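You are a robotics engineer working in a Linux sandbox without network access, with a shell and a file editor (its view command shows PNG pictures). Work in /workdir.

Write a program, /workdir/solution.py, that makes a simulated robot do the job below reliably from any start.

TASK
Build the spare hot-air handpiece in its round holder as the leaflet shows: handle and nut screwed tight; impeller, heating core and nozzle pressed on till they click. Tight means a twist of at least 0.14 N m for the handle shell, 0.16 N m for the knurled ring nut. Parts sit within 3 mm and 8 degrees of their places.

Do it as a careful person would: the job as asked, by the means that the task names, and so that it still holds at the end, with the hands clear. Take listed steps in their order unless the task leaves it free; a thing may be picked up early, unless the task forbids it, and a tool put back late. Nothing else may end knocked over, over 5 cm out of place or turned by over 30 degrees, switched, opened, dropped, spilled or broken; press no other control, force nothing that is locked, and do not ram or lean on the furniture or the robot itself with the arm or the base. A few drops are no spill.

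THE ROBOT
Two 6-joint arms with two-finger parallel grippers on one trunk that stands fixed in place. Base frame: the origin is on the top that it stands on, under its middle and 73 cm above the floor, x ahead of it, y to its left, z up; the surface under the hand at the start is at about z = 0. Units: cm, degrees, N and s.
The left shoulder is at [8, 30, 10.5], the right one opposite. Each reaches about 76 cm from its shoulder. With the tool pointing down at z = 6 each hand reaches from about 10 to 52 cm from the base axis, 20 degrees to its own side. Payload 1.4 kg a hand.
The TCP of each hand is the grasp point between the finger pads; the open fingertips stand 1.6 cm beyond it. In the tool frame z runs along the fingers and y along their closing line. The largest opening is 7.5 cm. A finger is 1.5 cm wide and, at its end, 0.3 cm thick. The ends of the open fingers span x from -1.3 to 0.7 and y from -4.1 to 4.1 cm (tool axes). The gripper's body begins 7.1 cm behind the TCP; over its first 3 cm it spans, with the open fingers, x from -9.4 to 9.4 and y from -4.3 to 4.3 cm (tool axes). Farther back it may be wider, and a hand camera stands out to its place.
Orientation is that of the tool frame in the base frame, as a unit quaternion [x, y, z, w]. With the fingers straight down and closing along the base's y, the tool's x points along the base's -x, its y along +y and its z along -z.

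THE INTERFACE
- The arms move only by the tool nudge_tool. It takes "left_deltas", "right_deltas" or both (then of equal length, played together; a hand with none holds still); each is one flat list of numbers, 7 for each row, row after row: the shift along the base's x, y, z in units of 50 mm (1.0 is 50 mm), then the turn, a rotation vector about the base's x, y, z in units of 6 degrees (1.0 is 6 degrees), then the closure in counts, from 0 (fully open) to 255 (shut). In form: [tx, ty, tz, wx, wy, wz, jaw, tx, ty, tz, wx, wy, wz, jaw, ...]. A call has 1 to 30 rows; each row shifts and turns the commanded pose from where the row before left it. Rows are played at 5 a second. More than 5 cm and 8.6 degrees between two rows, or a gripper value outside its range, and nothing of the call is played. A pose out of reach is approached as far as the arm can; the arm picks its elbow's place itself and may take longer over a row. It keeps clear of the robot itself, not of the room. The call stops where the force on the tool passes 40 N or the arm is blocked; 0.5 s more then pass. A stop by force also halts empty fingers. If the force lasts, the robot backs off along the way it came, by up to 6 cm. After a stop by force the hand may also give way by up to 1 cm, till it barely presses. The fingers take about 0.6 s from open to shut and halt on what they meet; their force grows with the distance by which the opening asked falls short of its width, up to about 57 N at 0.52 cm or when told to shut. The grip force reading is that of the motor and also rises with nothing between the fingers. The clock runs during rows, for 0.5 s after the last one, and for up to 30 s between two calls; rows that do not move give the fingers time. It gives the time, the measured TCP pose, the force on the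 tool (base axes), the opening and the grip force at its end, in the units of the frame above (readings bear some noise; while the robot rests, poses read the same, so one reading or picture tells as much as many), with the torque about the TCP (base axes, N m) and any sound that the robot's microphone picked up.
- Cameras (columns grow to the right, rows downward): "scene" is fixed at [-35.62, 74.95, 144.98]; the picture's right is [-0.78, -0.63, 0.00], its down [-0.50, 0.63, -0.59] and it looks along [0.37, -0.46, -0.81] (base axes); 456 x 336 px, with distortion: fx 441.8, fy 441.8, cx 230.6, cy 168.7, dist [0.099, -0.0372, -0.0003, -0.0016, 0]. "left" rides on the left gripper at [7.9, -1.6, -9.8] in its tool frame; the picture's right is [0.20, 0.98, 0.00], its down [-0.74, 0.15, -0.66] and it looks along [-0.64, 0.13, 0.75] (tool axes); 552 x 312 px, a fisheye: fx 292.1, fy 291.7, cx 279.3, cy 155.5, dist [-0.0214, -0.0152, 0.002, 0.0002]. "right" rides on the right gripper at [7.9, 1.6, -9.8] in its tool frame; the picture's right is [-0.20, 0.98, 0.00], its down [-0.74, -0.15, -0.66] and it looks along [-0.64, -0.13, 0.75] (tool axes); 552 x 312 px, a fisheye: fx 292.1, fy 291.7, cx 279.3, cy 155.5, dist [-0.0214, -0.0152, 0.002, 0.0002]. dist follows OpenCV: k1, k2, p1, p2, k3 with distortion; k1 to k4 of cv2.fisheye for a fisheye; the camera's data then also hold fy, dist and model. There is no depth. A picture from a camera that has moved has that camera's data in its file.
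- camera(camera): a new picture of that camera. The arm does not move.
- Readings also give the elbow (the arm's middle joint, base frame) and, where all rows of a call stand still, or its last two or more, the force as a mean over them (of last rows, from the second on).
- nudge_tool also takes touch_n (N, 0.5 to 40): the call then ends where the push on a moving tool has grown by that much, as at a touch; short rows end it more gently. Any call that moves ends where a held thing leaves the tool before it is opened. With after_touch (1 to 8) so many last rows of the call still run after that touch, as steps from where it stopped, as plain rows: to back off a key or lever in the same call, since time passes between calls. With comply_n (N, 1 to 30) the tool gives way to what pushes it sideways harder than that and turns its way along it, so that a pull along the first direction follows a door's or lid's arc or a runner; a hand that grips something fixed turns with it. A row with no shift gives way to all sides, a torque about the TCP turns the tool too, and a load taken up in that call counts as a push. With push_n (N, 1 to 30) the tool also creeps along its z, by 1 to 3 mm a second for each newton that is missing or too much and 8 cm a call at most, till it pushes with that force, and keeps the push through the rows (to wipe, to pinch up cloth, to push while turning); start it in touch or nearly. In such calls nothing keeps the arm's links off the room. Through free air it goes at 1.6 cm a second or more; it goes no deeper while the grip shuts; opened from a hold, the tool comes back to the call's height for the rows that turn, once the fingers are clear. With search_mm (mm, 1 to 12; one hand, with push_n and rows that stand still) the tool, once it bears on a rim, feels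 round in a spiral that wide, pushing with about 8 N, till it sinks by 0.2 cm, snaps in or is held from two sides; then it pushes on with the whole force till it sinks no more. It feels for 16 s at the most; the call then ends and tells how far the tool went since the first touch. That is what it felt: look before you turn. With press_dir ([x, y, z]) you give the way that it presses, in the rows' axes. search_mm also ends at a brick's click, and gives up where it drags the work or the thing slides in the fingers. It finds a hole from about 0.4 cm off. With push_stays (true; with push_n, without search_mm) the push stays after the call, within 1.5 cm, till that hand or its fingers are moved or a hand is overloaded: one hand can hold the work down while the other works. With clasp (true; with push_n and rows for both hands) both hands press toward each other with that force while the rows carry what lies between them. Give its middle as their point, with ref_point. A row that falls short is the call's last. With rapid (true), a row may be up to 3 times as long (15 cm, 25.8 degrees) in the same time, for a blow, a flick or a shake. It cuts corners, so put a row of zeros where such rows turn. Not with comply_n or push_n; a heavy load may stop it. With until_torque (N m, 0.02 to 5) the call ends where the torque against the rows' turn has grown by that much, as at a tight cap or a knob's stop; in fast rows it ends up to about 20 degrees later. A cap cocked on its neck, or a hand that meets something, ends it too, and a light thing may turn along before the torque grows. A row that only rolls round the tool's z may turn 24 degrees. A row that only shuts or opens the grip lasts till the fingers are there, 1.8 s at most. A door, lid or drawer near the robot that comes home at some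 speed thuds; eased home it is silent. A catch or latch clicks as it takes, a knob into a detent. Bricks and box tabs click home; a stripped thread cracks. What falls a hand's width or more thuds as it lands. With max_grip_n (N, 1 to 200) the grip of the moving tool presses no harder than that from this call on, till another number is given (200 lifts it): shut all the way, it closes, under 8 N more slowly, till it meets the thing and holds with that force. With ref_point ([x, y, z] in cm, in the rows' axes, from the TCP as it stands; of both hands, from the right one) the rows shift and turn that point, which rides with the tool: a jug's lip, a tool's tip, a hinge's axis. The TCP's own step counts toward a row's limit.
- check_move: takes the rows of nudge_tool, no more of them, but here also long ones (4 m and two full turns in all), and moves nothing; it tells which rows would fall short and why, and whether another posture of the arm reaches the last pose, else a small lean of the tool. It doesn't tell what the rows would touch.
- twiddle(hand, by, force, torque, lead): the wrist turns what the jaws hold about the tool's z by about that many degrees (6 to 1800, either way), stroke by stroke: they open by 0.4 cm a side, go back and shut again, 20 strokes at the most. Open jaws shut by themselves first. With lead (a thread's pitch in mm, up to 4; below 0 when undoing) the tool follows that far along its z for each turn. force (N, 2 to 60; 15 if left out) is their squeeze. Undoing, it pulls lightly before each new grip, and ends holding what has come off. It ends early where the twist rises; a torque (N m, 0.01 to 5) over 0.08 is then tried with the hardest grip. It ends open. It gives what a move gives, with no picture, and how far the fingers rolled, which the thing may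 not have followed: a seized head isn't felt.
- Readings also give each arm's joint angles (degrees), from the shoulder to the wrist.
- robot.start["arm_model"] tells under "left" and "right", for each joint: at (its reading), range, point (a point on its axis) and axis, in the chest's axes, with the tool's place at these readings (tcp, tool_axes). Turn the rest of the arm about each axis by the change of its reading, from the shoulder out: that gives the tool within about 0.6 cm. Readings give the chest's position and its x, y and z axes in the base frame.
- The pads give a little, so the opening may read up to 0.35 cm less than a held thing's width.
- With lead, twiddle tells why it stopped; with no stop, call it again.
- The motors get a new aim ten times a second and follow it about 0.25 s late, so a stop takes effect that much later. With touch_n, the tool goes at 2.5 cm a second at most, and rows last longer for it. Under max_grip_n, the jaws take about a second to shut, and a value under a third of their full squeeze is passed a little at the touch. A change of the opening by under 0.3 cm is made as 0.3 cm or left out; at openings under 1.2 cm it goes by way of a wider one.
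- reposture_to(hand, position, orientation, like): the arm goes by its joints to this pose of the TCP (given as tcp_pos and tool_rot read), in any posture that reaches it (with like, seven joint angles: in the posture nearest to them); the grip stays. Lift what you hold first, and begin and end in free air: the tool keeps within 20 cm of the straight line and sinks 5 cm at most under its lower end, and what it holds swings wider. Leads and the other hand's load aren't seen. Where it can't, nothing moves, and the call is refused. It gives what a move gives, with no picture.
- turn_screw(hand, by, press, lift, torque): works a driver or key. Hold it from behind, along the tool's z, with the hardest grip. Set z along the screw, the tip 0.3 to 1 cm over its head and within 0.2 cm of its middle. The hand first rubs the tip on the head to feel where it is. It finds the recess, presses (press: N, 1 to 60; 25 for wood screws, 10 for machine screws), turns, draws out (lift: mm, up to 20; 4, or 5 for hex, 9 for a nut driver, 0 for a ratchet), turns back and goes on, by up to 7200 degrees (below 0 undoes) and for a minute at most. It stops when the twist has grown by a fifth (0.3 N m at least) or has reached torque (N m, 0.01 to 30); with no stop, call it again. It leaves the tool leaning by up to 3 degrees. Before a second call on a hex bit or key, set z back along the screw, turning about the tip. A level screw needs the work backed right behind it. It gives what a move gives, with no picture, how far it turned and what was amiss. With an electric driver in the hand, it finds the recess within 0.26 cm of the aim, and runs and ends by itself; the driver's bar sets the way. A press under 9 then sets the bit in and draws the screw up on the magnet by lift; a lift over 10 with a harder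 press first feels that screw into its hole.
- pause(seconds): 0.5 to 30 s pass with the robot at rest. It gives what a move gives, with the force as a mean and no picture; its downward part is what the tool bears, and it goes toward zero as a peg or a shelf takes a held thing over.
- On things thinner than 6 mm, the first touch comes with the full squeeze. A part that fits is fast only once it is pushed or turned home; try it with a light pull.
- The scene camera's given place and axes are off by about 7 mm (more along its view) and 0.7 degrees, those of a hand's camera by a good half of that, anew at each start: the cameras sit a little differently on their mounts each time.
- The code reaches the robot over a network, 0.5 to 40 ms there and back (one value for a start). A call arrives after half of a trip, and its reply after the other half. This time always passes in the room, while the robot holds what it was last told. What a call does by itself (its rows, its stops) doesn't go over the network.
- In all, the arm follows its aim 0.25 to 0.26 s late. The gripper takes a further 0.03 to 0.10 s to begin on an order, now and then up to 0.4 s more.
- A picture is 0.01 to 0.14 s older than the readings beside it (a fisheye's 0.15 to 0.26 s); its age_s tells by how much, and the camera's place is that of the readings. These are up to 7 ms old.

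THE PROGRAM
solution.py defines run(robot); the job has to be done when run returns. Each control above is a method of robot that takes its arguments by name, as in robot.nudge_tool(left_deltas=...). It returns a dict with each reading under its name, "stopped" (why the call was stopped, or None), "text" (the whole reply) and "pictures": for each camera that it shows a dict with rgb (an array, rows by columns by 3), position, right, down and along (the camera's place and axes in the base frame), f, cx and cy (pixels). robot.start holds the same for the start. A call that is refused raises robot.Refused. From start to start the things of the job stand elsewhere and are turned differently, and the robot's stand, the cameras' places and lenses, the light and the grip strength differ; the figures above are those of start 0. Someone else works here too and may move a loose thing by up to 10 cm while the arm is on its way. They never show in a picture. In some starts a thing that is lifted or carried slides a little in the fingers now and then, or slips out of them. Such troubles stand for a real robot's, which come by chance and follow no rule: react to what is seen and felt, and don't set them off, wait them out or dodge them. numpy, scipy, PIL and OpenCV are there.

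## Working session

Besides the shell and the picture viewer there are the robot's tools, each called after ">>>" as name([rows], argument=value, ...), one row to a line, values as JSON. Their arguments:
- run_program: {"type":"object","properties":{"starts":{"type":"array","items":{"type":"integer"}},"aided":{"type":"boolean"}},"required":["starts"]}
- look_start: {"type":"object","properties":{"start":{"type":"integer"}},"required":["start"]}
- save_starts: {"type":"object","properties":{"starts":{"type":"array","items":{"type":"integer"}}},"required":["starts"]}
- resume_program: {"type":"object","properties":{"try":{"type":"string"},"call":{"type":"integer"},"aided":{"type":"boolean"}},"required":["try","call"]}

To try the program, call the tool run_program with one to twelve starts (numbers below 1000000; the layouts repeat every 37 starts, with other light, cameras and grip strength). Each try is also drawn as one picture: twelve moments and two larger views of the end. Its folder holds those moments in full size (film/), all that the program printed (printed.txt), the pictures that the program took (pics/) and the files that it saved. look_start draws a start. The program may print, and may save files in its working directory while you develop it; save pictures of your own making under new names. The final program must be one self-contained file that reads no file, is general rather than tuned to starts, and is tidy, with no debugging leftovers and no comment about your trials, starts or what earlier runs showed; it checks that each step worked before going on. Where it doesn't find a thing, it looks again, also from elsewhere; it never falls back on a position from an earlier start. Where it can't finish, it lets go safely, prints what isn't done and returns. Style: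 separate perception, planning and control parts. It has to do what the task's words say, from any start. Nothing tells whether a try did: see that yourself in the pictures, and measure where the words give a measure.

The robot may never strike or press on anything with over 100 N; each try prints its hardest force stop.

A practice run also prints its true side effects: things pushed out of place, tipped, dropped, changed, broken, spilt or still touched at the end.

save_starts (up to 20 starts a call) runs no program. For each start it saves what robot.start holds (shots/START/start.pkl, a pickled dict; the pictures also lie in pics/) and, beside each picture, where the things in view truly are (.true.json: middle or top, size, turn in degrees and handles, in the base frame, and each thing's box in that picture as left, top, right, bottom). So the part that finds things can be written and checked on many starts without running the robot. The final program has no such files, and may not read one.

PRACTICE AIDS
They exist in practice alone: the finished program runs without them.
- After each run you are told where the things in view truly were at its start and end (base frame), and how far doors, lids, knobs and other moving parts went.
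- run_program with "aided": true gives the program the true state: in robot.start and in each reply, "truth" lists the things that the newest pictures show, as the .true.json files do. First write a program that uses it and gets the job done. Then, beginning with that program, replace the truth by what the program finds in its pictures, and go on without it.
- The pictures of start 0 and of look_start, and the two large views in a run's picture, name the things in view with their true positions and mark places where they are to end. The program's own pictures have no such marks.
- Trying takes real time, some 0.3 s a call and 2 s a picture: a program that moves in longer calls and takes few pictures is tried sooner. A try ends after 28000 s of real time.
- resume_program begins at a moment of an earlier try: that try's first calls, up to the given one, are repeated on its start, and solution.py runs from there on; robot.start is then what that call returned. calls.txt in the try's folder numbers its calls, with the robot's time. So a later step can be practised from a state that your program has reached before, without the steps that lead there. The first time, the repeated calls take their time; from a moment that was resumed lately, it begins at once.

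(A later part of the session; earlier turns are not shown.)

```bash
cd /workdir; ls; ls src dev runs view | head -120; wc -l src/* dev/*
```

```text
dev
pics
runs
shots
solution.py
src
start0
view
dev:
ba1.py
base.py
base2.py
cam.py
crops.py
e1.py
err1.py
fing.py
fing2.py
fing3.py
fit0.py
h1.py
k1.py
kin.py
leaf.py
lib.py
mont.py
show.py
tab.py

runs:
002_start1
003_start1
004_start1
006_start1
007_start38
008_start1
009_start0
009_start12
009_start3
009_start5

src:
a_geometry.py
b_perception.py

view:
a.png
b.png
m.png
  324 src/a_geometry.py
  339 src/b_perception.py
   32 dev/ba1.py
   31 dev/base.py
   40 dev/base2.py
   12 dev/cam.py
   14 dev/crops.py
   12 dev/e1.py
   27 dev/err1.py
   29 dev/fing.py
   14 dev/fing2.py
   46 dev/fing3.py
  161 dev/fit0.py
   13 dev/h1.py
   18 dev/k1.py
   34 dev/kin.py
   16 dev/leaf.py
   26 dev/lib.py
    5 dev/mont.py
   13 dev/show.py
   11 dev/tab.py
 1217 total
```

```bash
cd /workdir; cat src/a_geometry.py
```

```text
"""Builds the spare hot-air handpiece in its holder, step by step as the leaflet shows.

The file has four parts: geometry (the robot and the parts), perception, planning and control.
Lengths are in cm, angles in radians unless a name says otherwise, poses are 4 x 4 matrices in the base frame.
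"""
import itertools

import cv2
import numpy as np
from scipy.optimize import least_squares
from scipy.spatial import ConvexHull
from scipy.spatial.transform import Rotation

# ======================================================================================================================
# Geometry: poses, the arms, the hands and the parts
# ======================================================================================================================

DEG = np.pi / 180
EX, EY, EZ = np.eye(3)
SIDES = ("left", "right")


def unit(v):
    return v / (np.linalg.norm(v, axis=-1, keepdims=True) + 1e-12)


def wrap(angle):
    return (angle + np.pi) % (2 * np.pi) - np.pi


def heading(angle):
    return np.stack([np.cos(angle), np.sin(angle), np.zeros_like(angle, dtype=float)], -1)


def azimuth(v):
    return np.arctan2(v[..., 1], v[..., 0])


def turn(rotvec):
    return Rotation.from_rotvec(rotvec).as_matrix()


def rotvec_of(matrix):
    return Rotation.from_matrix(matrix).as_rotvec()


def about(axis, angle):
    """Rotation matrices about a base axis (0, 1 or 2), for one angle or many."""
    i, j = (axis + 1) % 3, (axis + 2) % 3
    m = np.zeros(np.shape(angle) + (3, 3))
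    m[..., axis, axis] = 1
    m[..., i, i] = m[..., j, j] = np.cos(angle)
    m[..., j, i] = np.sin(angle)
    m[..., i, j] = -m[..., j, i]
    return m


def make_pose(position=(0, 0, 0), rotation=np.eye(3)):
    position, rotation = np.asarray(position, float), np.asarray(rotation, float)
    pose = np.zeros(np.broadcast_shapes(position.shape[:-1], rotation.shape[:-2]) + (4, 4))
    pose[..., :3, :3], pose[..., :3, 3], pose[..., 3, 3] = rotation, position, 1
    return pose


def inverse(pose):
    back = np.swapaxes(pose[..., :3, :3], -1, -2)
    return make_pose(-(back @ pose[..., :3, 3:])[..., 0], back)


def to_world(pose, points):
    return points @ np.swapaxes(pose[..., :3, :3], -1, -2) + pose[..., None, :3, 3]


def to_local(pose, points):
    return (points - pose[:3, 3]) @ pose[:3, :3]


def shifted(pose, shift):
    return make_pose(pose[..., :3, 3] + shift, pose[..., :3, :3])


def nudged(pose, twist):
    """The pose shifted by twist[:3] and turned about its own origin by twist[3:], both in base axes."""
    return make_pose(pose[:3, 3] + twist[:3], turn(twist[3:]) @ pose[:3, :3])


def twist_between(a, b):
    return np.r_[b[:3, 3] - a[:3, 3], rotvec_of(b[:3, :3] @ a[:3, :3].T)]


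def swing(a, b):
    """The smallest rotation that takes the unit vector a to b."""
    axis = np.cross(a, b)
    if np.linalg.norm(axis) < 1e-9:
        return np.eye(3) if a @ b > 0 else turn(np.pi * unit(np.cross(a, [0.3, 0.9, 0.1])))
    return turn(unit(axis) * np.arctan2(np.linalg.norm(axis), a @ b))


def angle_between(a, b):
    return np.arccos(np.clip(unit(a) @ unit(b), -1, 1))


TOOL_DOWN = np.diag([-1.0, 1.0, -1.0])


class Chain:
    """One arm as its motors see it: a base turn, three parallel pitch joints, a sideways tilt and a roll."""

    USED = [0, 1, 3, 4, 5, 6]
    ZERO_DEG = np.array([0, 0, 90, 90, 90, 0.0])
    AXES = np.array([EZ, EY, EY, EY, EX, EZ])

    def __init__(self, model, chest):
        points, axes = np.array(model["point"])[self.USED] + chest, unit(np.array(model["axis"])[self.USED])
        tcp = np.array(model["tcp"]) + chest
        for i, angle in enumerate((self.ZERO_DEG - np.array(model["at"])[self.USED]) * DEG):
            r = turn(axes[i] * angle)
            points[i + 1:], axes[i + 1:] = (points[i + 1:] - points[i]) @ r.T + points[i], axes[i + 1:] @ r.T
            tcp = r @ (tcp - points[i]) + points[i]
        sign = np.sign((axes * self.AXES).sum(1))
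        self.limits = np.sort(sign[:, None] * (np.array(model["range"])[self.USED] - self.ZERO_DEG[:, None]), 1) * DEG
        self.base = points[0] * [1, 1, 0]
        wrist = np.array([points[3, 0], 0, points[4, 2]])
        flat = [1, 0, 1]
        self.links = np.diff([self.base * flat, points[1] * flat, points[2] * flat, points[3] * flat, wrist, wrist,
                              tcp * flat], axis=0)

    def frames(self, q):
        """The frames that the six joints carry, and the tool's pose last; shape (..., 7, 4, 4)."""
        q = np.asarray(q)
        rotation, position, out = np.eye(3), self.base, []
        for i, axis in enumerate((2, 1, 1, 1, 0, 2)):
            rotation = rotation @ about(axis, q[..., i])
            out.append(make_pose(position, rotation))
            position = position + rotation @ self.links[i]
        return np.stack(out + [make_pose(position, rotation @ TOOL_DOWN)], -3)

    def tool(self, q):
        return self.frames(q)[..., 6, :, :]

    def solve(self, pose):
        """Joint angles for tool poses; a pose beyond the arm's length gives a straight elbow."""
        rotation = pose[..., :3, :3] @ TOOL_DOWN
        wrist = pose[..., :3, 3] - rotation @ self.links[5] - self.base
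        q1 = azimuth(wrist)
        m = about(2, -q1) @ rotation
        pitch = np.arctan2(m[..., 0, 2], m[..., 2, 2])
        q5, q6 = np.arcsin(np.clip(-m[..., 1, 2], -1, 1)), np.arctan2(m[..., 1, 0], m[..., 1, 1])
        x = np.hypot(wrist[..., 0], wrist[..., 1]) - self.links[0, 0] - self.links[3, 2] * np.sin(pitch)
        z = wrist[..., 2] - self.links[0, 2] - self.links[3, 2] * np.cos(pitch)
        upper, fore = np.linalg.norm(self.links[1:3], axis=1)
        lean_upper, lean_fore = np.arctan2(self.links[1:3, 0], self.links[1:3, 2])
        bend = np.arccos(np.clip((x * x + z * z - upper ** 2 - fore ** 2) / (2 * upper * fore), -1, 1))
        q2 = np.arctan2(x, z) - np.arctan2(fore * np.sin(bend), upper + fore * np.cos(bend)) - lean_upper
        q3 = bend + lean_upper - lean_fore
        return np.stack([q1, q2, q3, wrap(pitch - q2 - q3), q5, q6], -1)

    def room(self, q):
        """How far the joint nearest to an end of its range is from it; a nearly straight elbow counts as an end."""
        low = np.maximum(self.limits[:, 0], [-np.inf, -np.inf, -62 * DEG, -np.inf, -np.inf, -np.inf])
        return np.minimum(q - low, self.limits[:, 1] - q).min(-1)


def box_corners(x, y, z):
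    return np.array(list(itertools.product(x, y, z)), float)


class Hull:
    """A convex piece of the hand: its faces hide things, points on its skin are checked for collisions."""

    def __init__(self, corners, spacing):
        self.corners = np.array(corners, float)
        hull = ConvexHull(self.corners)
        self.planes = np.unique(hull.equations.round(5), axis=0)
        skin = []
        for triangle in self.corners[hull.simplices]:
            n = int(np.ceil(np.linalg.norm(triangle - np.roll(triangle, 1, 0), axis=1).max() / (spacing / 2)))
            weights = np.array([(i, j, n - i - j) for i in range(n + 1) for j in range(n + 1 - i)]) / n
            skin.extend(weights @ triangle)
        kept = self.corners
        for point in skin:
            if np.linalg.norm(kept - point, axis=1).min() > spacing * 0.8:
                kept = np.vstack([kept, point])
        self.skin = kept

    def hides(self, eye, points, margin):
        """Whether the straight lines from the eye to the points pass through the hull, grown by margin."""
        at_eye = self.planes[:, :3] @ eye + self.planes[:, 3] - margin
        rate = (points - eye) @ self.planes[:, :3].T
        cross = -at_eye / np.where(np.abs(rate) < 1e-9, 1e-9, rate)
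        return np.where(rate < 0, cross, 0).max(1) < np.minimum(np.where(rate >= 0, cross, 1).min(1), 1)


# A finger in tool axes, with y counted outward from its pad.
FINGER_TIP = Hull([(0.58, 0, 1.58), (-0.67, 0, 1.55), (0.62, 0.24, 1.6), (-0.67, 0.24, 1.55), (0.58, 0.1, -1),
                   (0.6, 0.72, -1), (-2.85, 0.1, -1), (-2.85, 0.72, -1)], 0.5)
FINGER_ROOT = Hull([(0.58, 0.1, -1), (0.6, 0.72, -1), (-2.85, 0.1, -1), (-2.85, 0.72, -1), (0.7, 2.25, -4.9),
                    (-6.3, 2.25, -4.9), (0.7, 2.5, -7.2), (0.6, 0.3, -7.2), (-8.6, 0.3, -7.2), (-8.6, 2.5, -7.2)], 1.3)
FINGER_EDGES = {"outer": [((0.66, 0.21, 1.6), (0.6, 0.715, -1.0)), ((0.6, 0.715, -1.0), (0.68, 2.23, -4.9))],
                "far": [((-0.67, -0.025, 1.51), (-5.17, 0.19, -3.7)), ((0.54, -0.03, 1.55), (-0.67, -0.025, 1.51))],
                "near": [((0.54, -0.03, 1.55), (0.515, 0.3, -5.3))]}
HAND_BODY = Hull(box_corners((-9.4, 0.9), (-4.6, 4.6), (-6.6, -10)), 2.0)
HAND_WRIST = Hull([(3.1 * np.cos(a) - 4.4, 3.1 * np.sin(a), z) for a in np.arange(8) * np.pi / 4 for z in (-9, -20)], 2.5)
CAMERA_HEAD = {side: Hull(box_corners((6.6, 9.8), (y - 1.9, y + 1.9), (-8.6, -12.6)), 1.8)
               for side, y in zip(SIDES, (-1.6, 1.6))}
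CAMERA_STALK = Hull(box_corners((-2, 8), (-1, 1), (-10.6, -12.6)), 2.0)
CAMERA_MOUNT = {side: make_pose((7.865, -1.643 * s, -9.813), Rotation.from_matrix(
    [[0.203 * s, -0.7387, -0.6428], [0.9792, 0.1528 * s, 0.1336 * s], [-0.0005 * s, -0.6565, 0.7543]]).as_matrix())
    for side, s in zip(SIDES, (1, -1))}
OPEN_GAP = 7.5


def finger_frames(gap):
    """From a finger's own axes to the tool's; the second finger is the mirror image of the first."""
    return [make_pose((0, s * gap / 2, 0), np.diag([1, s, 1])) for s in (1, -1)]


class Shape:
    """A solid of revolution about z, from one or more profiles of (radius, height) corners.

    marks are further edges, as (points, tangents), on parts that are not quite round.
    """

    CELL = 0.02

    def __init__(self, *profiles, marks=None):
        self.profiles, self.marks = [np.array(p, float) for p in profiles], marks
        corners = np.vstack(self.profiles)
        self.radius, self.height = corners.max(0)
        self.middle = EZ * self.height / 2
        solid = np.zeros((int(self.height / self.CELL) + 12, int(self.radius / self.CELL) + 8), np.uint8)
        for profile in self.profiles:
            cv2.fillPoly(solid, [np.round((profile / self.CELL + (0, 5)) * 16).astype(np.int32)], 1, shift=4)
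        self.solid = cv2.erode(solid, np.ones((3, 3), np.uint8), borderValue=1).astype(bool)

    def hides(self, eye, points):
        """Whether the solid lies between the eye and the points (all in its own frame)."""
        ray = unit(eye - points)
        a = (ray[:, :2] ** 2).sum(1) + 1e-9
        b = (points[:, :2] * ray[:, :2]).sum(1) / a
        root = np.sqrt(np.maximum(b * b - ((points[:, :2] ** 2).sum(1) - self.radius ** 2) / a, 0))
        ends = (np.array([0, self.height]) - points[:, 2:]) / (ray[:, 2:] + 1e-9)
        near = np.maximum(np.maximum(-b - root, ends.min(1)), 0.03)
        far = np.minimum(np.minimum(-b + root, ends.max(1)), np.linalg.norm(eye - points, axis=1))
        hidden = far > near
        steps = near[hidden, None] + (far - near)[hidden, None] * np.linspace(0, 1, 48) ** 1.3
        p = points[hidden, None] + steps[..., None] * ray[hidden, None]
        rows = np.clip(p[..., 2] / self.CELL + 5.5, 0, len(self.solid) - 1).astype(int)
        columns = np.minimum(np.hypot(p[..., 0], p[..., 1]) / self.CELL + 0.5, self.solid.shape[1] - 1).astype(int)
        hidden[hidden] = self.solid[rows, columns].any(1)
        return hidden

    def outline(self, eye, step):
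        """Points and tangents on the rims and side contours that the eye can see."""
        points, tangents = [], []
        for profile in self.profiles:
            for before, (r, h), after in zip(np.roll(profile, 1, 0), profile, np.roll(profile, -1, 0)):
                if r < 0.1:
                    continue
                dr, dh = after - (r, h)
                if (r - before[0]) * dh - (h - before[1]) * dr > -1e-9 or dh > 0.3:
                    count = max(8, int(2 * np.pi * r / step))
                    spokes = heading(np.arange(count) * 2 * np.pi / count)
                    points.append(r * spokes + h * EZ)
                    tangents.append(spokes @ about(2, np.pi / 2).T)
                cosine = (r + dr / dh * (eye[2] - h)) / (np.hypot(eye[0], eye[1]) + 1e-9) if dh > 0.3 else 1
                if abs(cosine) < 1:
                    count = max(2, int(dh / step))
                    share = (np.arange(count)[:, None] + 0.5) / count
                    for spoke in heading(azimuth(eye) + np.array([1, -1]) * np.arccos(cosine)):
                        points.append((r + share * dr) * spoke + (h + share * dh) * EZ)
                        tangents.append(np.tile(unit(dr * spoke + dh * EZ), (count, 1)))
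        if self.marks is not None:
            every = max(1, int(step / 0.2))
            points.append(self.marks[0][::every])
            tangents.append(self.marks[1][::every])
        points, tangents = np.vstack(points), np.vstack(tangents)
        seen = ~self.hides(eye, points)
        return points[seen], tangents[seen]

    def radius_at(self, low, high):
        """The largest radius between two heights."""
        rows = self.solid[max(int(low / self.CELL) + 5, 0):max(int(high / self.CELL) + 6, 1)]
        return (np.flatnonzero(rows.any(0)).max() + 1) * self.CELL if rows.any() else 0.0


def tube(outer, inner, height):
    return [(inner, 0), (outer, 0), (outer, height), (inner, height)]


PLATE_HALF, PLATE_TOP, BOLT_OFFSET, BOLT_RADIUS = 5.2, 0.8, 4.2, 0.42
BOLTS = box_corners((-BOLT_OFFSET, BOLT_OFFSET), (-BOLT_OFFSET, BOLT_OFFSET), (PLATE_TOP + 0.03,))


def holder_marks():
    """The edges of the holder's plate and of its four bolt heads."""
    along = np.arange(-4.2, 4.21, 0.2)[:, None]
    spokes, sides = heading(np.arange(15) * 2 * np.pi / 15), heading(np.arange(4) * np.pi / 2)
    quarter = about(2, np.pi / 2)
    points = [PLATE_HALF * s + along * (quarter @ s) + PLATE_TOP * EZ for s in sides]
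    tangents = [np.tile(quarter @ s, (len(along), 1)) for s in sides]
    return (np.vstack(points + [bolt + BOLT_RADIUS * spokes for bolt in BOLTS]),
            np.vstack(tangents + [spokes @ quarter.T] * 4))


PROFILES = {
    "holder": [(2.75, 0.8), (3.3, 0.8), (3.3, 2.5), (2.95, 2.5), (2.75, 2.3)],
    "drum": [(0, 0), (2.65, 0), (2.65, 3.0), (2.45, 3.0), (2.45, 4.0), (2.15, 4.0), (2.15, 0.4), (0, 0.4)],
    "motor": [(0, 0), (1.2, 0), (1.2, 4.0), (0.2, 4.0), (0.2, 5.2), (0, 5.2)],
    "damper": tube(2.05, 1.3, 2.8),
    "impeller": [(0, 0), (1.9, 0), (1.9, 1.4), (1.4, 1.4), (1.4, 0.2), (0, 0.2)],
    "handle": [(2.5, 0), (2.8, 0), (2.8, 3.5), (1.75, 5), (1.75, 12.2), (0.35, 12.2), (0.35, 13.1), (0, 13.1), (0, 4),
               (2.5, 3)],
    "sleeve": tube(2.08, 1.8, 5.0),
    "trim": tube(2.15, 1.8, 1.2),
    "core": [(0, 0), (1.0, 0), (1.0, 1.2), (0.7, 1.2), (0.7, 6.4), (0, 6.4)],
    "mica": tube(1.0, 0.75, 5.0),
    "barrel": [(1.1, 0), (1.55, 0), (1.55, 0.2), (1.3, 0.2), (1.3, 7.4), (1.1, 7.4)],
    "insulator": tube(1.55, 1.33, 0.8),
    "nut": tube(2.1, 1.38, 2.7),
    "guard": tube(1.65, 1.38, 3.2),
    "nozzle": [(1.35, 0), (1.55, 0), (1.55, 1.4), (0.4, 2.5), (0.4, 3.7), (0, 3.7), (0, 2.2), (1.35, 1.3)],
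}
SHAPES = {name: Shape(profile, marks=holder_marks() if name == "holder" else None) for name, profile in PROFILES.items()}
```

```bash
cd /workdir; cat src/b_perception.py; cat dev/lib.py; cat dev/ba1.py
```

```text
# ======================================================================================================================
# Perception: pictures, the fit of outlines to their edges, and the arms' calibration
# ======================================================================================================================

class Calibration:
    """How an arm's true pose follows from its readings: joint offsets, a shift and tilt of its base, its camera's seat."""

    SPREAD = np.r_[np.full(6, 2.5 * DEG), np.full(3, 1.0), np.full(2, 0.7 * DEG), np.full(3, 0.3), np.full(3, 0.3 * DEG)]

    def __init__(self, chain, side):
        self.chain, self.side, self.values = chain, side, np.zeros(len(self.SPREAD))

    @property
    def footing(self):
        tilt = turn(np.r_[self.values[9:11], 0])
        return make_pose(self.chain.base - tilt @ self.chain.base + self.values[6:9], tilt)

    @property
    def mount(self):
        return nudged(CAMERA_MOUNT[self.side], self.values[11:17])

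    def frames(self, q):
        return self.footing @ self.chain.frames(q + self.values[:6])

    def tool(self, q):
        return self.frames(q)[..., 6, :, :]

    def solve(self, pose):
        """The joint readings at which the tool truly has this pose."""
        return self.chain.solve(inverse(self.footing) @ pose) - self.values[:6]

    def jacobian(self, q, point):
        """The twist about a point that rides with the camera, for a change of each of the values."""
        frames = self.frames(q)
        axes = np.vstack([np.einsum("ijk,ik->ij", frames[:6, :3, :3], Chain.AXES), np.eye(3)[:2]])
        pivots = np.vstack([frames[:6, :3, 3], frames[[0, 0], :3, 3]])
        jacobian = np.zeros((6, len(self.values)))
        jacobian[:, [0, 1, 2, 3, 4, 5, 9, 10]] = np.vstack([np.cross(axes, point - pivots).T, axes.T])
        jacobian[:3, 6:9] = np.eye(3)
        jacobian[:3, 11:14] = jacobian[3:, 14:17] = frames[6, :3, :3]
        return jacobian


class Body:
    """A thing with its estimated pose, the pose it was expected in, and how far off that may be (in base axes)."""

    def __init__(self, name, pose, shape=None):
        self.name, self.shape, self.pose = name, shape or SHAPES[name], pose
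        self.expected, self.stiffness = pose, np.eye(6)

    @property
    def axis(self):
        return self.pose[:3, 2]

    @property
    def foot(self):
        return self.pose[:3, 3]

    @property
    def middle(self):
        return self.foot + self.axis * self.shape.height / 2

    def expect(self, shift, tilt, spin=1e-3, axes=np.eye(3), pivot=None):
        """Sets the prior: the spreads of the shift of the pivot and of the tilt along these axes, and of the spin."""
        self.expected = self.pose
        lever = np.zeros(3) if pivot is None else pivot - self.foot
        rows = np.zeros((7, 6))
        rows[:3] = np.hstack([axes.T, np.cross(lever, axes.T)]) / np.reshape(shift, (-1, 1))
        rows[3:6, 3:] = axes.T @ (np.eye(3) - np.outer(self.axis, self.axis)) / np.reshape(tilt, (-1, 1))
        rows[6, 3:] = self.axis / spin
        self.stiffness = rows.T @ rows
        return self


class Picture:
    """A hand camera's picture, with the joint readings at that moment and the hands that may hide things in it."""

    PLAY = np.r_[np.full(3, 0.05), np.full(3, 0.12 * DEG)]

    def __init__(self, data, calibration, gap, other_hand=None):
        self.calibration, self.gap, self.other_hand = calibration, gap, other_hand
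        self.rgb = data["rgb"]
        self.smooth = cv2.GaussianBlur(self.rgb.astype(np.float32), (0, 0), 0.6)
        self.focal, self.centre = np.array([data["f"], data["fy"]]), np.array([data["cx"], data["cy"]])
        self.lens = np.r_[np.array(data["dist"])[::-1], 1]
        axes = Rotation.from_matrix(np.array([data["right"], data["down"], data["along"]]).T).as_matrix()
        self.q = calibration.chain.solve(make_pose(data["position"], axes) @ inverse(CAMERA_MOUNT[calibration.side]))
        self.play = np.zeros(6)
        self.refresh()

    def refresh(self):
        self.camera = nudged(self.calibration.tool(self.q) @ self.calibration.mount, self.play)
        self.tool = self.camera @ inverse(self.calibration.mount)
        self.eye = self.camera[:3, 3]

    def project(self, points, camera=None):
        p = to_local(self.camera if camera is None else camera, points)
        off_axis = np.hypot(p[..., 0], p[..., 1]) + 1e-9
        angle = np.minimum(np.arctan2(off_axis, p[..., 2]), 1.4)
        return p[..., :2] * (angle * np.polyval(self.lens, angle * angle) / off_axis)[..., None] * self.focal + self.centre

    def rays(self, pixels):
        p = (pixels - self.centre) / self.focal
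        bent = np.linalg.norm(p, axis=-1, keepdims=True) + 1e-9
        angle = bent
        for _ in range(6):
            angle = bent / np.polyval(self.lens, angle * angle)
        return np.concatenate([p / bent * np.sin(angle), np.cos(angle)], -1) @ self.camera[:3, :3].T

    def on_level(self, pixels, height):
        """Where the rays through these pixels meet a level plane."""
        rays = self.rays(pixels)
        return self.eye + rays * (height - self.eye[2]) / np.minimum(rays[..., 2:], -1e-3)

    def contains(self, pixels, border=3):
        size = np.array(self.rgb.shape[1::-1])
        inside = ((pixels > border) & (pixels < size - 1 - border)).all(-1)
        return inside & (np.linalg.norm(pixels - self.centre, axis=-1) < 1.0 * self.focal[0])

    def hidden_by_hands(self, points):
        hidden = hand_hides(self.tool, self.gap, self.eye, points, 0.08)
        if self.other_hand is not None:
            calibration, q, gap = self.other_hand
            hidden |= hand_hides(calibration.tool(q), gap, self.eye, points, 0.15, calibration.side)
        return hidden

    def sample(self, pixels, image=None):
        grid = np.atleast_3d(pixels if pixels.ndim == 3 else pixels[None]).astype(np.float32)
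        values = cv2.remap(self.smooth if image is None else image, grid, None, cv2.INTER_LINEAR,
                           borderMode=cv2.BORDER_REPLICATE)
        return values if pixels.ndim == 3 else values[0]

    def edge_profile(self, pixels, normals, reach):
        """Steps along the normals and the contrast across them there; contrast along them counts against it."""
        steps = np.arange(-reach - 0.5, reach + 0.75, 0.5)
        along = normals[:, ::-1] * (-1, 1)
        left, middle, right = (self.sample((pixels + k * along)[:, None] + steps[:, None] * normals[:, None])
                               for k in (-1, 0, 1))
        mean = (left + middle + right) / 3
        across = np.linalg.norm(mean[:, 2:] - mean[:, :-2], axis=2)
        lengthwise = np.linalg.norm(left - right, axis=2)[:, 1:-1] / 2
        scale = np.sqrt(mean[:, 1:-1].mean(2) + 25) / 2.2
        return steps[1:-1], across, np.maximum(across - lengthwise, 0) / scale

    def match(self, pixels, normals, width):
        """For each outline point, the distance to the likeliest edge along its normal, and that edge's worth (0 to 1)."""
        steps, across, contrast = self.edge_profile(pixels, normals, max(np.ceil(2 * width), 2))
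        peak = (across[:, 1:-1] >= across[:, :-2]) & (across[:, 1:-1] > across[:, 2:])
        score = peak * (contrast / (contrast + 1.5))[:, 1:-1] * np.exp(-0.5 * (steps[1:-1] / width) ** 2)
        i, k = np.arange(len(pixels)), score.argmax(1) + 1
        a, b, c = across[i, k - 1], across[i, k], across[i, k + 1]
        distance = steps[k] + 0.5 * np.clip(0.5 * (a - c) / np.minimum(a - 2 * b + c, -1e-6), -0.5, 0.5)
        return distance, (score.max(1) > 0.01) * contrast[i, k] ** 2 / (contrast[i, k] ** 2 + 1)


def hand_hides(tool, gap, eye, points, margin, whole_side=None):
    """Whether a hand stands between the eye and the points; with a side, its wrist and camera count too."""
    pieces = [(hull, tool @ frame, grow) for frame in finger_frames(gap)
              for hull, grow in ((FINGER_TIP, margin), (FINGER_ROOT, margin + 0.08))] + [(HAND_BODY, tool, margin + 0.2)]
    if whole_side:
        pieces += [(hull, tool, margin) for hull in (HAND_WRIST, CAMERA_STALK, CAMERA_HEAD[whole_side])]
    hidden = np.zeros(len(points), bool)
    for hull, pose, grow in pieces:
        hidden |= hull.hides(to_local(pose, eye), to_local(pose, points), grow)
    return hidden


class Outline:
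    """The points of a body's outline that a picture should show."""

    def __init__(self, picture, body, others=()):
        self.picture, self.body = picture, body
        distance = np.linalg.norm(body.middle - picture.eye)
        reach = np.hypot(max(body.shape.radius, 7 * (body.shape.marks is not None)), body.shape.height / 2) / distance
        self.points = self.tangents = np.zeros((0, 3))
        self.count = self.possible = 0
        if not picture.contains(picture.project(body.middle), -reach * 330) and reach < 0.3:
            if angle_between(body.middle - picture.eye, picture.camera[:3, 2]) > 1.0 + reach:
                return
        local, tangents = body.shape.outline(to_local(body.pose, picture.eye), max(0.2, distance / 75))
        points = to_world(body.pose, local)
        seen = picture.contains(picture.project(points))
        seen[seen] = ~picture.hidden_by_hands(points[seen])
        for other in others:
            span = reach + np.hypot(other.shape.radius, other.shape.height / 2) / np.linalg.norm(other.middle - picture.eye)
            if other is not body and seen.any() and angle_between(other.middle - picture.eye, body.middle - picture.eye) < span:
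                seen[seen] = ~other.shape.hides(to_local(other.pose, picture.eye), to_local(other.pose, points[seen]))
        self.points, self.tangents, self.count, self.possible = local[seen], tangents[seen], seen.sum(), len(seen)

    def place(self, pose=None):
        """The points in the base frame, their pixels, and the outline's normals in the picture."""
        pose = self.body.pose if pose is None else pose
        points = to_world(pose, self.points)
        pixels = self.picture.project(points)
        along = unit(self.picture.project(points + 0.01 * self.tangents @ pose[:3, :3].T) - pixels)
        return points, pixels, along[:, ::-1] * (-1, 1)

    def support(self):
        """The share of the outline that lies on edges."""
        distance, worth = self.picture.match(*self.place()[1:], 1.0)
        return float(np.mean(worth * np.exp(-(distance / 1.2) ** 2)))


def outlines_of(pictures, bodies, others=()):
    found = (Outline(picture, body, list(bodies) + list(others)) for picture in pictures for body in bodies)
    return [outline for outline in found if outline.count >= 8]


def slopes(picture, points, pixels, normals, camera=None):
    """How far each outline point moves along its normal (pixels) for a shift of one cm along each axis."""
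    return np.stack([((picture.project(points + 1e-3 * e, camera) - pixels) * normals).sum(1) for e in np.eye(3)], 1) * 1e3


def finger_outline(gap, eye):
    """Points and tangents, in tool axes, on the edges of the fingers that stand out against the background."""
    points, tangents = [], []
    for frame in finger_frames(gap):
        inward = -to_local(frame, eye)[1]
        kinds = ["outer"] + ["far"] * bool(inward > 0.6) + ["near"] * bool(inward < -0.3)
        for a, b in (np.array(edge) for kind in kinds for edge in FINGER_EDGES[kind]):
            share = np.linspace(0.1, 0.85, int(np.linalg.norm(b - a) * 3) + 1)[:, None]
            points.append(to_world(frame, a + share * (b - a)))
            tangents.append(np.tile(frame[:3, :3] @ unit(b - a), (len(share), 1)))
    return np.vstack(points), np.vstack(tangents)


class Normal:
    """The normal equations of one least-squares step, over blocks of unknowns that belong to objects."""

    def __init__(self, blocks):
        self.slots, size = {}, 0
        for owner, length in blocks:
            self.slots[id(owner)], size = np.arange(size, size + length), size + length
        self.matrix, self.vector = np.zeros((size, size)), np.zeros(size)

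    def add(self, terms, residual, weight):
        terms = [(self.slots[id(owner)], jacobian) for owner, jacobian in terms if id(owner) in self.slots]
        if terms:
            slots, jacobian = np.concatenate([t[0] for t in terms]), np.hstack([t[1] for t in terms])
            weighted = jacobian.T @ weight if weight.ndim == 2 else jacobian.T * weight
            self.matrix[np.ix_(slots, slots)] += weighted @ jacobian
            self.vector[slots] += weighted @ residual

    def solve(self):
        step = np.linalg.solve(self.matrix, self.vector)
        return lambda owner: step[self.slots[id(owner)]]

    def covariance(self, owner):
        slots = self.slots[id(owner)]
        return np.linalg.inv(self.matrix)[np.ix_(slots, slots)]


def edge_weight(distance, worth, width):
    """The weight of an edge point; neighbours along an outline share much of their error."""
    return worth / (1 + (distance / (0.6 * width)) ** 2) / (0.7 * width) ** 2


def adjust(pictures, free, fixed=(), widths=(3, 2, 1.5, 1, 1), calibrate=False, play=1.0, others=()):
    """Moves the free bodies, the cameras within their play and, if asked, the calibrations until outlines lie on edges."""
    calibrations = list({id(p.calibration): p.calibration for p in pictures}.values()) if calibrate else []
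    bodies, normal, outlines = list(free) + list(fixed), None, []
    for n, width in enumerate(widths):
        if n % 2 == 0:
            outlines = outlines_of(pictures, bodies, others)
        normal = Normal([(c, len(c.values)) for c in calibrations] + [(x, 6) for x in list(free) + list(pictures) * (play > 0)])
        for outline in outlines:
            picture, body = outline.picture, outline.body
            points, pixels, normals = outline.place()
            distance, worth = picture.match(pixels, normals, width)
            slope = slopes(picture, points, pixels, normals)
            by_camera = -np.hstack([slope, np.cross(points - picture.eye, slope)])
            terms = [(body, np.hstack([slope, np.cross(points - body.foot, slope)])), (picture, by_camera)]
            if calibrate:
                terms.append((picture.calibration, by_camera @ picture.calibration.jacobian(picture.q, picture.eye)))
            normal.add(terms, distance, edge_weight(distance, worth, width))
        for picture in pictures if calibrate else ():
            add_finger_edges(normal, picture, min(width, 2), 3 / len(pictures))
        apply_step(normal, pictures, free, calibrations, play)
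    return normal


def add_finger_edges(normal, picture, width, share):
    mount = picture.calibration.mount
    points, tangents = finger_outline(picture.gap, mount[:3, 3])
    pixels = picture.project(points, mount)
    normals = unit(picture.project(points + 0.01 * tangents, mount) - pixels)[:, ::-1] * (-1, 1)
    distance, worth = picture.match(pixels, normals, width)
    slope = slopes(picture, points, pixels, normals, mount)
    jacobian = np.hstack([np.zeros((len(points), 11)), -slope, -np.cross(points - mount[:3, 3], slope)])
    normal.add([(picture.calibration, jacobian)], distance, share * edge_weight(distance, worth, width))


def apply_step(normal, pictures, free, calibrations, play):
    """Adds the priors to the normal equations, solves them and moves everything by the result."""
    for calibration in calibrations:
        normal.add([(calibration, np.eye(len(calibration.values)))], -calibration.values, calibration.SPREAD ** -2.0)
    for picture in pictures if play else ():
        normal.add([(picture, np.eye(6))], -picture.play, (play * Picture.PLAY) ** -2.0)
    for body in free:
        normal.add([(body, np.eye(6))], twist_between(body.pose, body.expected), body.stiffness)
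    step = normal.solve()
    for calibration in calibrations:
        calibration.values = calibration.values + step(calibration)
    for picture in pictures:
        picture.play = picture.play + (step(picture) if play else 0)
        picture.refresh()
    for body in free:
        body.pose = nudged(body.pose, step(body))


def find_camera_seat(pictures):
    """A first value for the camera's seat on the hand: where the fingers' edges lie in all of these pictures."""
    calibration = pictures[0].calibration
    field = np.mean([edge_field(picture.smooth, 1.5) for picture in pictures], 0)
    nominal = CAMERA_MOUNT[calibration.side]
    points, tangents = finger_outline(pictures[0].gap, nominal[:3, 3])
    best = np.zeros(3)
    for span in (0.9, 0.15):
        shifts = best + box_corners(*[np.linspace(-span, span, 19)] * 3)
        pixels = pictures[0].project(points - shifts[:, None], nominal)
        along = unit(pictures[0].project(points - shifts[:, None] + 0.01 * tangents, nominal) - pixels)
        best = shifts[(pictures[0].sample(pixels, field) * double_angle(along[..., ::-1] * (-1, 1))).sum((1, 2)).argmax()]
    calibration.values[11:14] = best
    for picture in pictures:
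        picture.refresh()


def double_angle(normals):
    return np.stack([normals[..., 0] ** 2 - normals[..., 1] ** 2, 2 * normals[..., 0] * normals[..., 1]], -1)


def edge_field(image, blur):
    """Per pixel, the direction across the local edge as a doubled angle, with a length of 0 (flat) to 1 (a clear edge)."""
    gx, gy = cv2.Sobel(image, -1, 1, 0) / 8, cv2.Sobel(image, -1, 0, 1) / 8
    xx, xy, yy = (gx * gx).sum(2), (gx * gy).sum(2), (gy * gy).sum(2)
    field = np.dstack([xx - yy, 2 * xy]) / (xx + yy + 0.25 * (image.mean(2) + 25))[..., None]
    return cv2.GaussianBlur(field, (0, 0), blur) if blur else field
import glob, pickle, sys
for _f in sorted(glob.glob('/workdir/src/[a-e]_*.py')): exec(compile(open(_f).read(),_f,'exec'))
np.set_printoptions(precision=2,suppress=True,linewidth=200)
LONG={'drum':'blower drum','motor':'blower motor','damper':'yellow damper ring','impeller':'white impeller','handle':'handle shell','sleeve':'blue grip sleeve','trim':'red trim ring','core':'ceramic heating core','mica':'mica sleeve','barrel':'steel barrel','insulator':'orange insulating ring','nut':'knurled ring nut','guard':'perforated heat guard','nozzle':'brass nozzle'}
SHORT={v:k for k,v in LONG.items()}
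def truth_pose(t):
    y,ti=np.radians([t['yaw'],t['tilt']]); c=np.array(t['centre'],float)
    if t['tilt']<45: R=about(2,y-np.pi/2)
    else: R=about(2,y)@about(1,ti)
    if t['name']=='blower drum': c=c-R[:,0]
    return make_pose(c-R[:,2]*t['size'][2]/2,R)
def grid(ims,nc):
    h=max(i.shape[0] for i in ims); w=max(i.shape[1] for i in ims)
    ims=[np.pad(i,((0,h-i.shape[0]),(0,w-i.shape[1]),(0,0))) for i in ims]
    while len(ims)%nc: ims.append(np.zeros_like(ims[0]))
    return np.vstack([np.hstack(ims[i:i+nc]) for i in range(0,len(ims),nc)])
def draw(pic,bodies,sc=1.5,around=None,size=300,half=None,gamma=0.75,text=None,others=()):
    if around is None: M=np.array([[-sc,0,551*sc],[0,-sc,311*sc]]); wh=(int(552*sc),int(312*sc))
    else:
        uv=pic.project(around); sc=size/2/(half*292/np.linalg.norm(around-pic.eye)); M=np.array([[-sc,0,uv[0]*sc+size/2],[0,-sc,uv[1]*sc+size/2]]); wh=(size,size)
    im=cv2.warpAffine((255*(pic.rgb[...,::-1]/255.)**gamma).astype('u1'),M,wh,flags=cv2.INTER_CUBIC)
    for k,o in enumerate(outlines_of([pic],bodies,others)):
        col=(255,0,255) if o.body is bodies[0] else (255,255,0)
        for u in o.place()[1]: cv2.circle(im,tuple(((M[:,:2]@u+M[:,2])*16).astype(int)),12,col,-1,cv2.LINE_AA,4)
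    if text: cv2.putText(im,text,(3,14),0,0.5,(0,255,255),1)
    return im
exec(open('/workdir/dev/lib.py').read())
import time
st=pickle.load(open('shots/1/start.pkl','rb'))
def load(f):
    D=pickle.load(open(f,'rb'))
    cal={s:Calibration(Chain(st['arm_model'][s],np.array([0,0,10.5])),s) for s in SIDES}
    pics=[Picture(d['pic'],cal[d['side']],d['gap']) for d in D]
    for s in SIDES:
        P=[(p,d) for p,d in zip(pics,D) if d['side']==s]
        find_camera_seat([p for p,_ in P]); seat=cal[s].values[11:14].copy()
        G=[(p,d) for p,d in P if d['qual'][1]>=3 and d['qual'][0]>0.6]
        def res(x):
            cal[s].values[:11]=x; r=[]
            for p,d in G:
                p.refresh(); t=twist_between(p.camera,make_pose(*d['cam'])); r.append(t*np.r_[[5]*3,[100]*3])
            return np.r_[np.ravel(r),x/Calibration.SPREAD[:11]]
        least_squares(res,np.zeros(11),loss='soft_l1'); [p.refresh() for p,_ in P]
    T={}
    for d in D: T.update({t['name']:t for t in d['truth']})
    B=[Body(SHORT[n],truth_pose(t)).expect([.04,.04,.01 if t['tilt']<45 else .05],(0.01 if t['tilt']<45 else 0.5)*DEG) for n,t in T.items() if n in SHORT]
    B.append(Body('holder',make_pose((33.05,3.95,0))).expect([1,1,.01],.01*DEG,3*DEG))
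    return D,cal,pics,B
if __name__=='__main__':
  for f in ('runs/006_start1/dc.pkl','runs/007_start38/dc.pkl'):
    D,cal,pics,B=load(f); t=time.time()
    adjust(pics,B,widths=(5,4,3,2,1.5,1,1,1),calibrate=True,play=2)
    print(time.time()-t)
    for s in SIDES:
        v=cal[s].values; print(s,v[:6]/DEG,v[6:9],v[9:11]/DEG,v[11:14],v[14:]/DEG)
        pl=np.array([p.play for p,d in zip(pics,D) if d['side']==s]); print('  play',pl[:,:3].std(0)*10,pl[:,3:].std(0)/DEG)
    print(B[-1].foot,azimuth(B[-1].pose[:3,0])/DEG)
    pickle.dump(({s:cal[s].values for s in SIDES},[p.play for p in pics],[b.pose for b in B]),open(f.replace('dc.pkl','ba.pkl'),'wb'))
```

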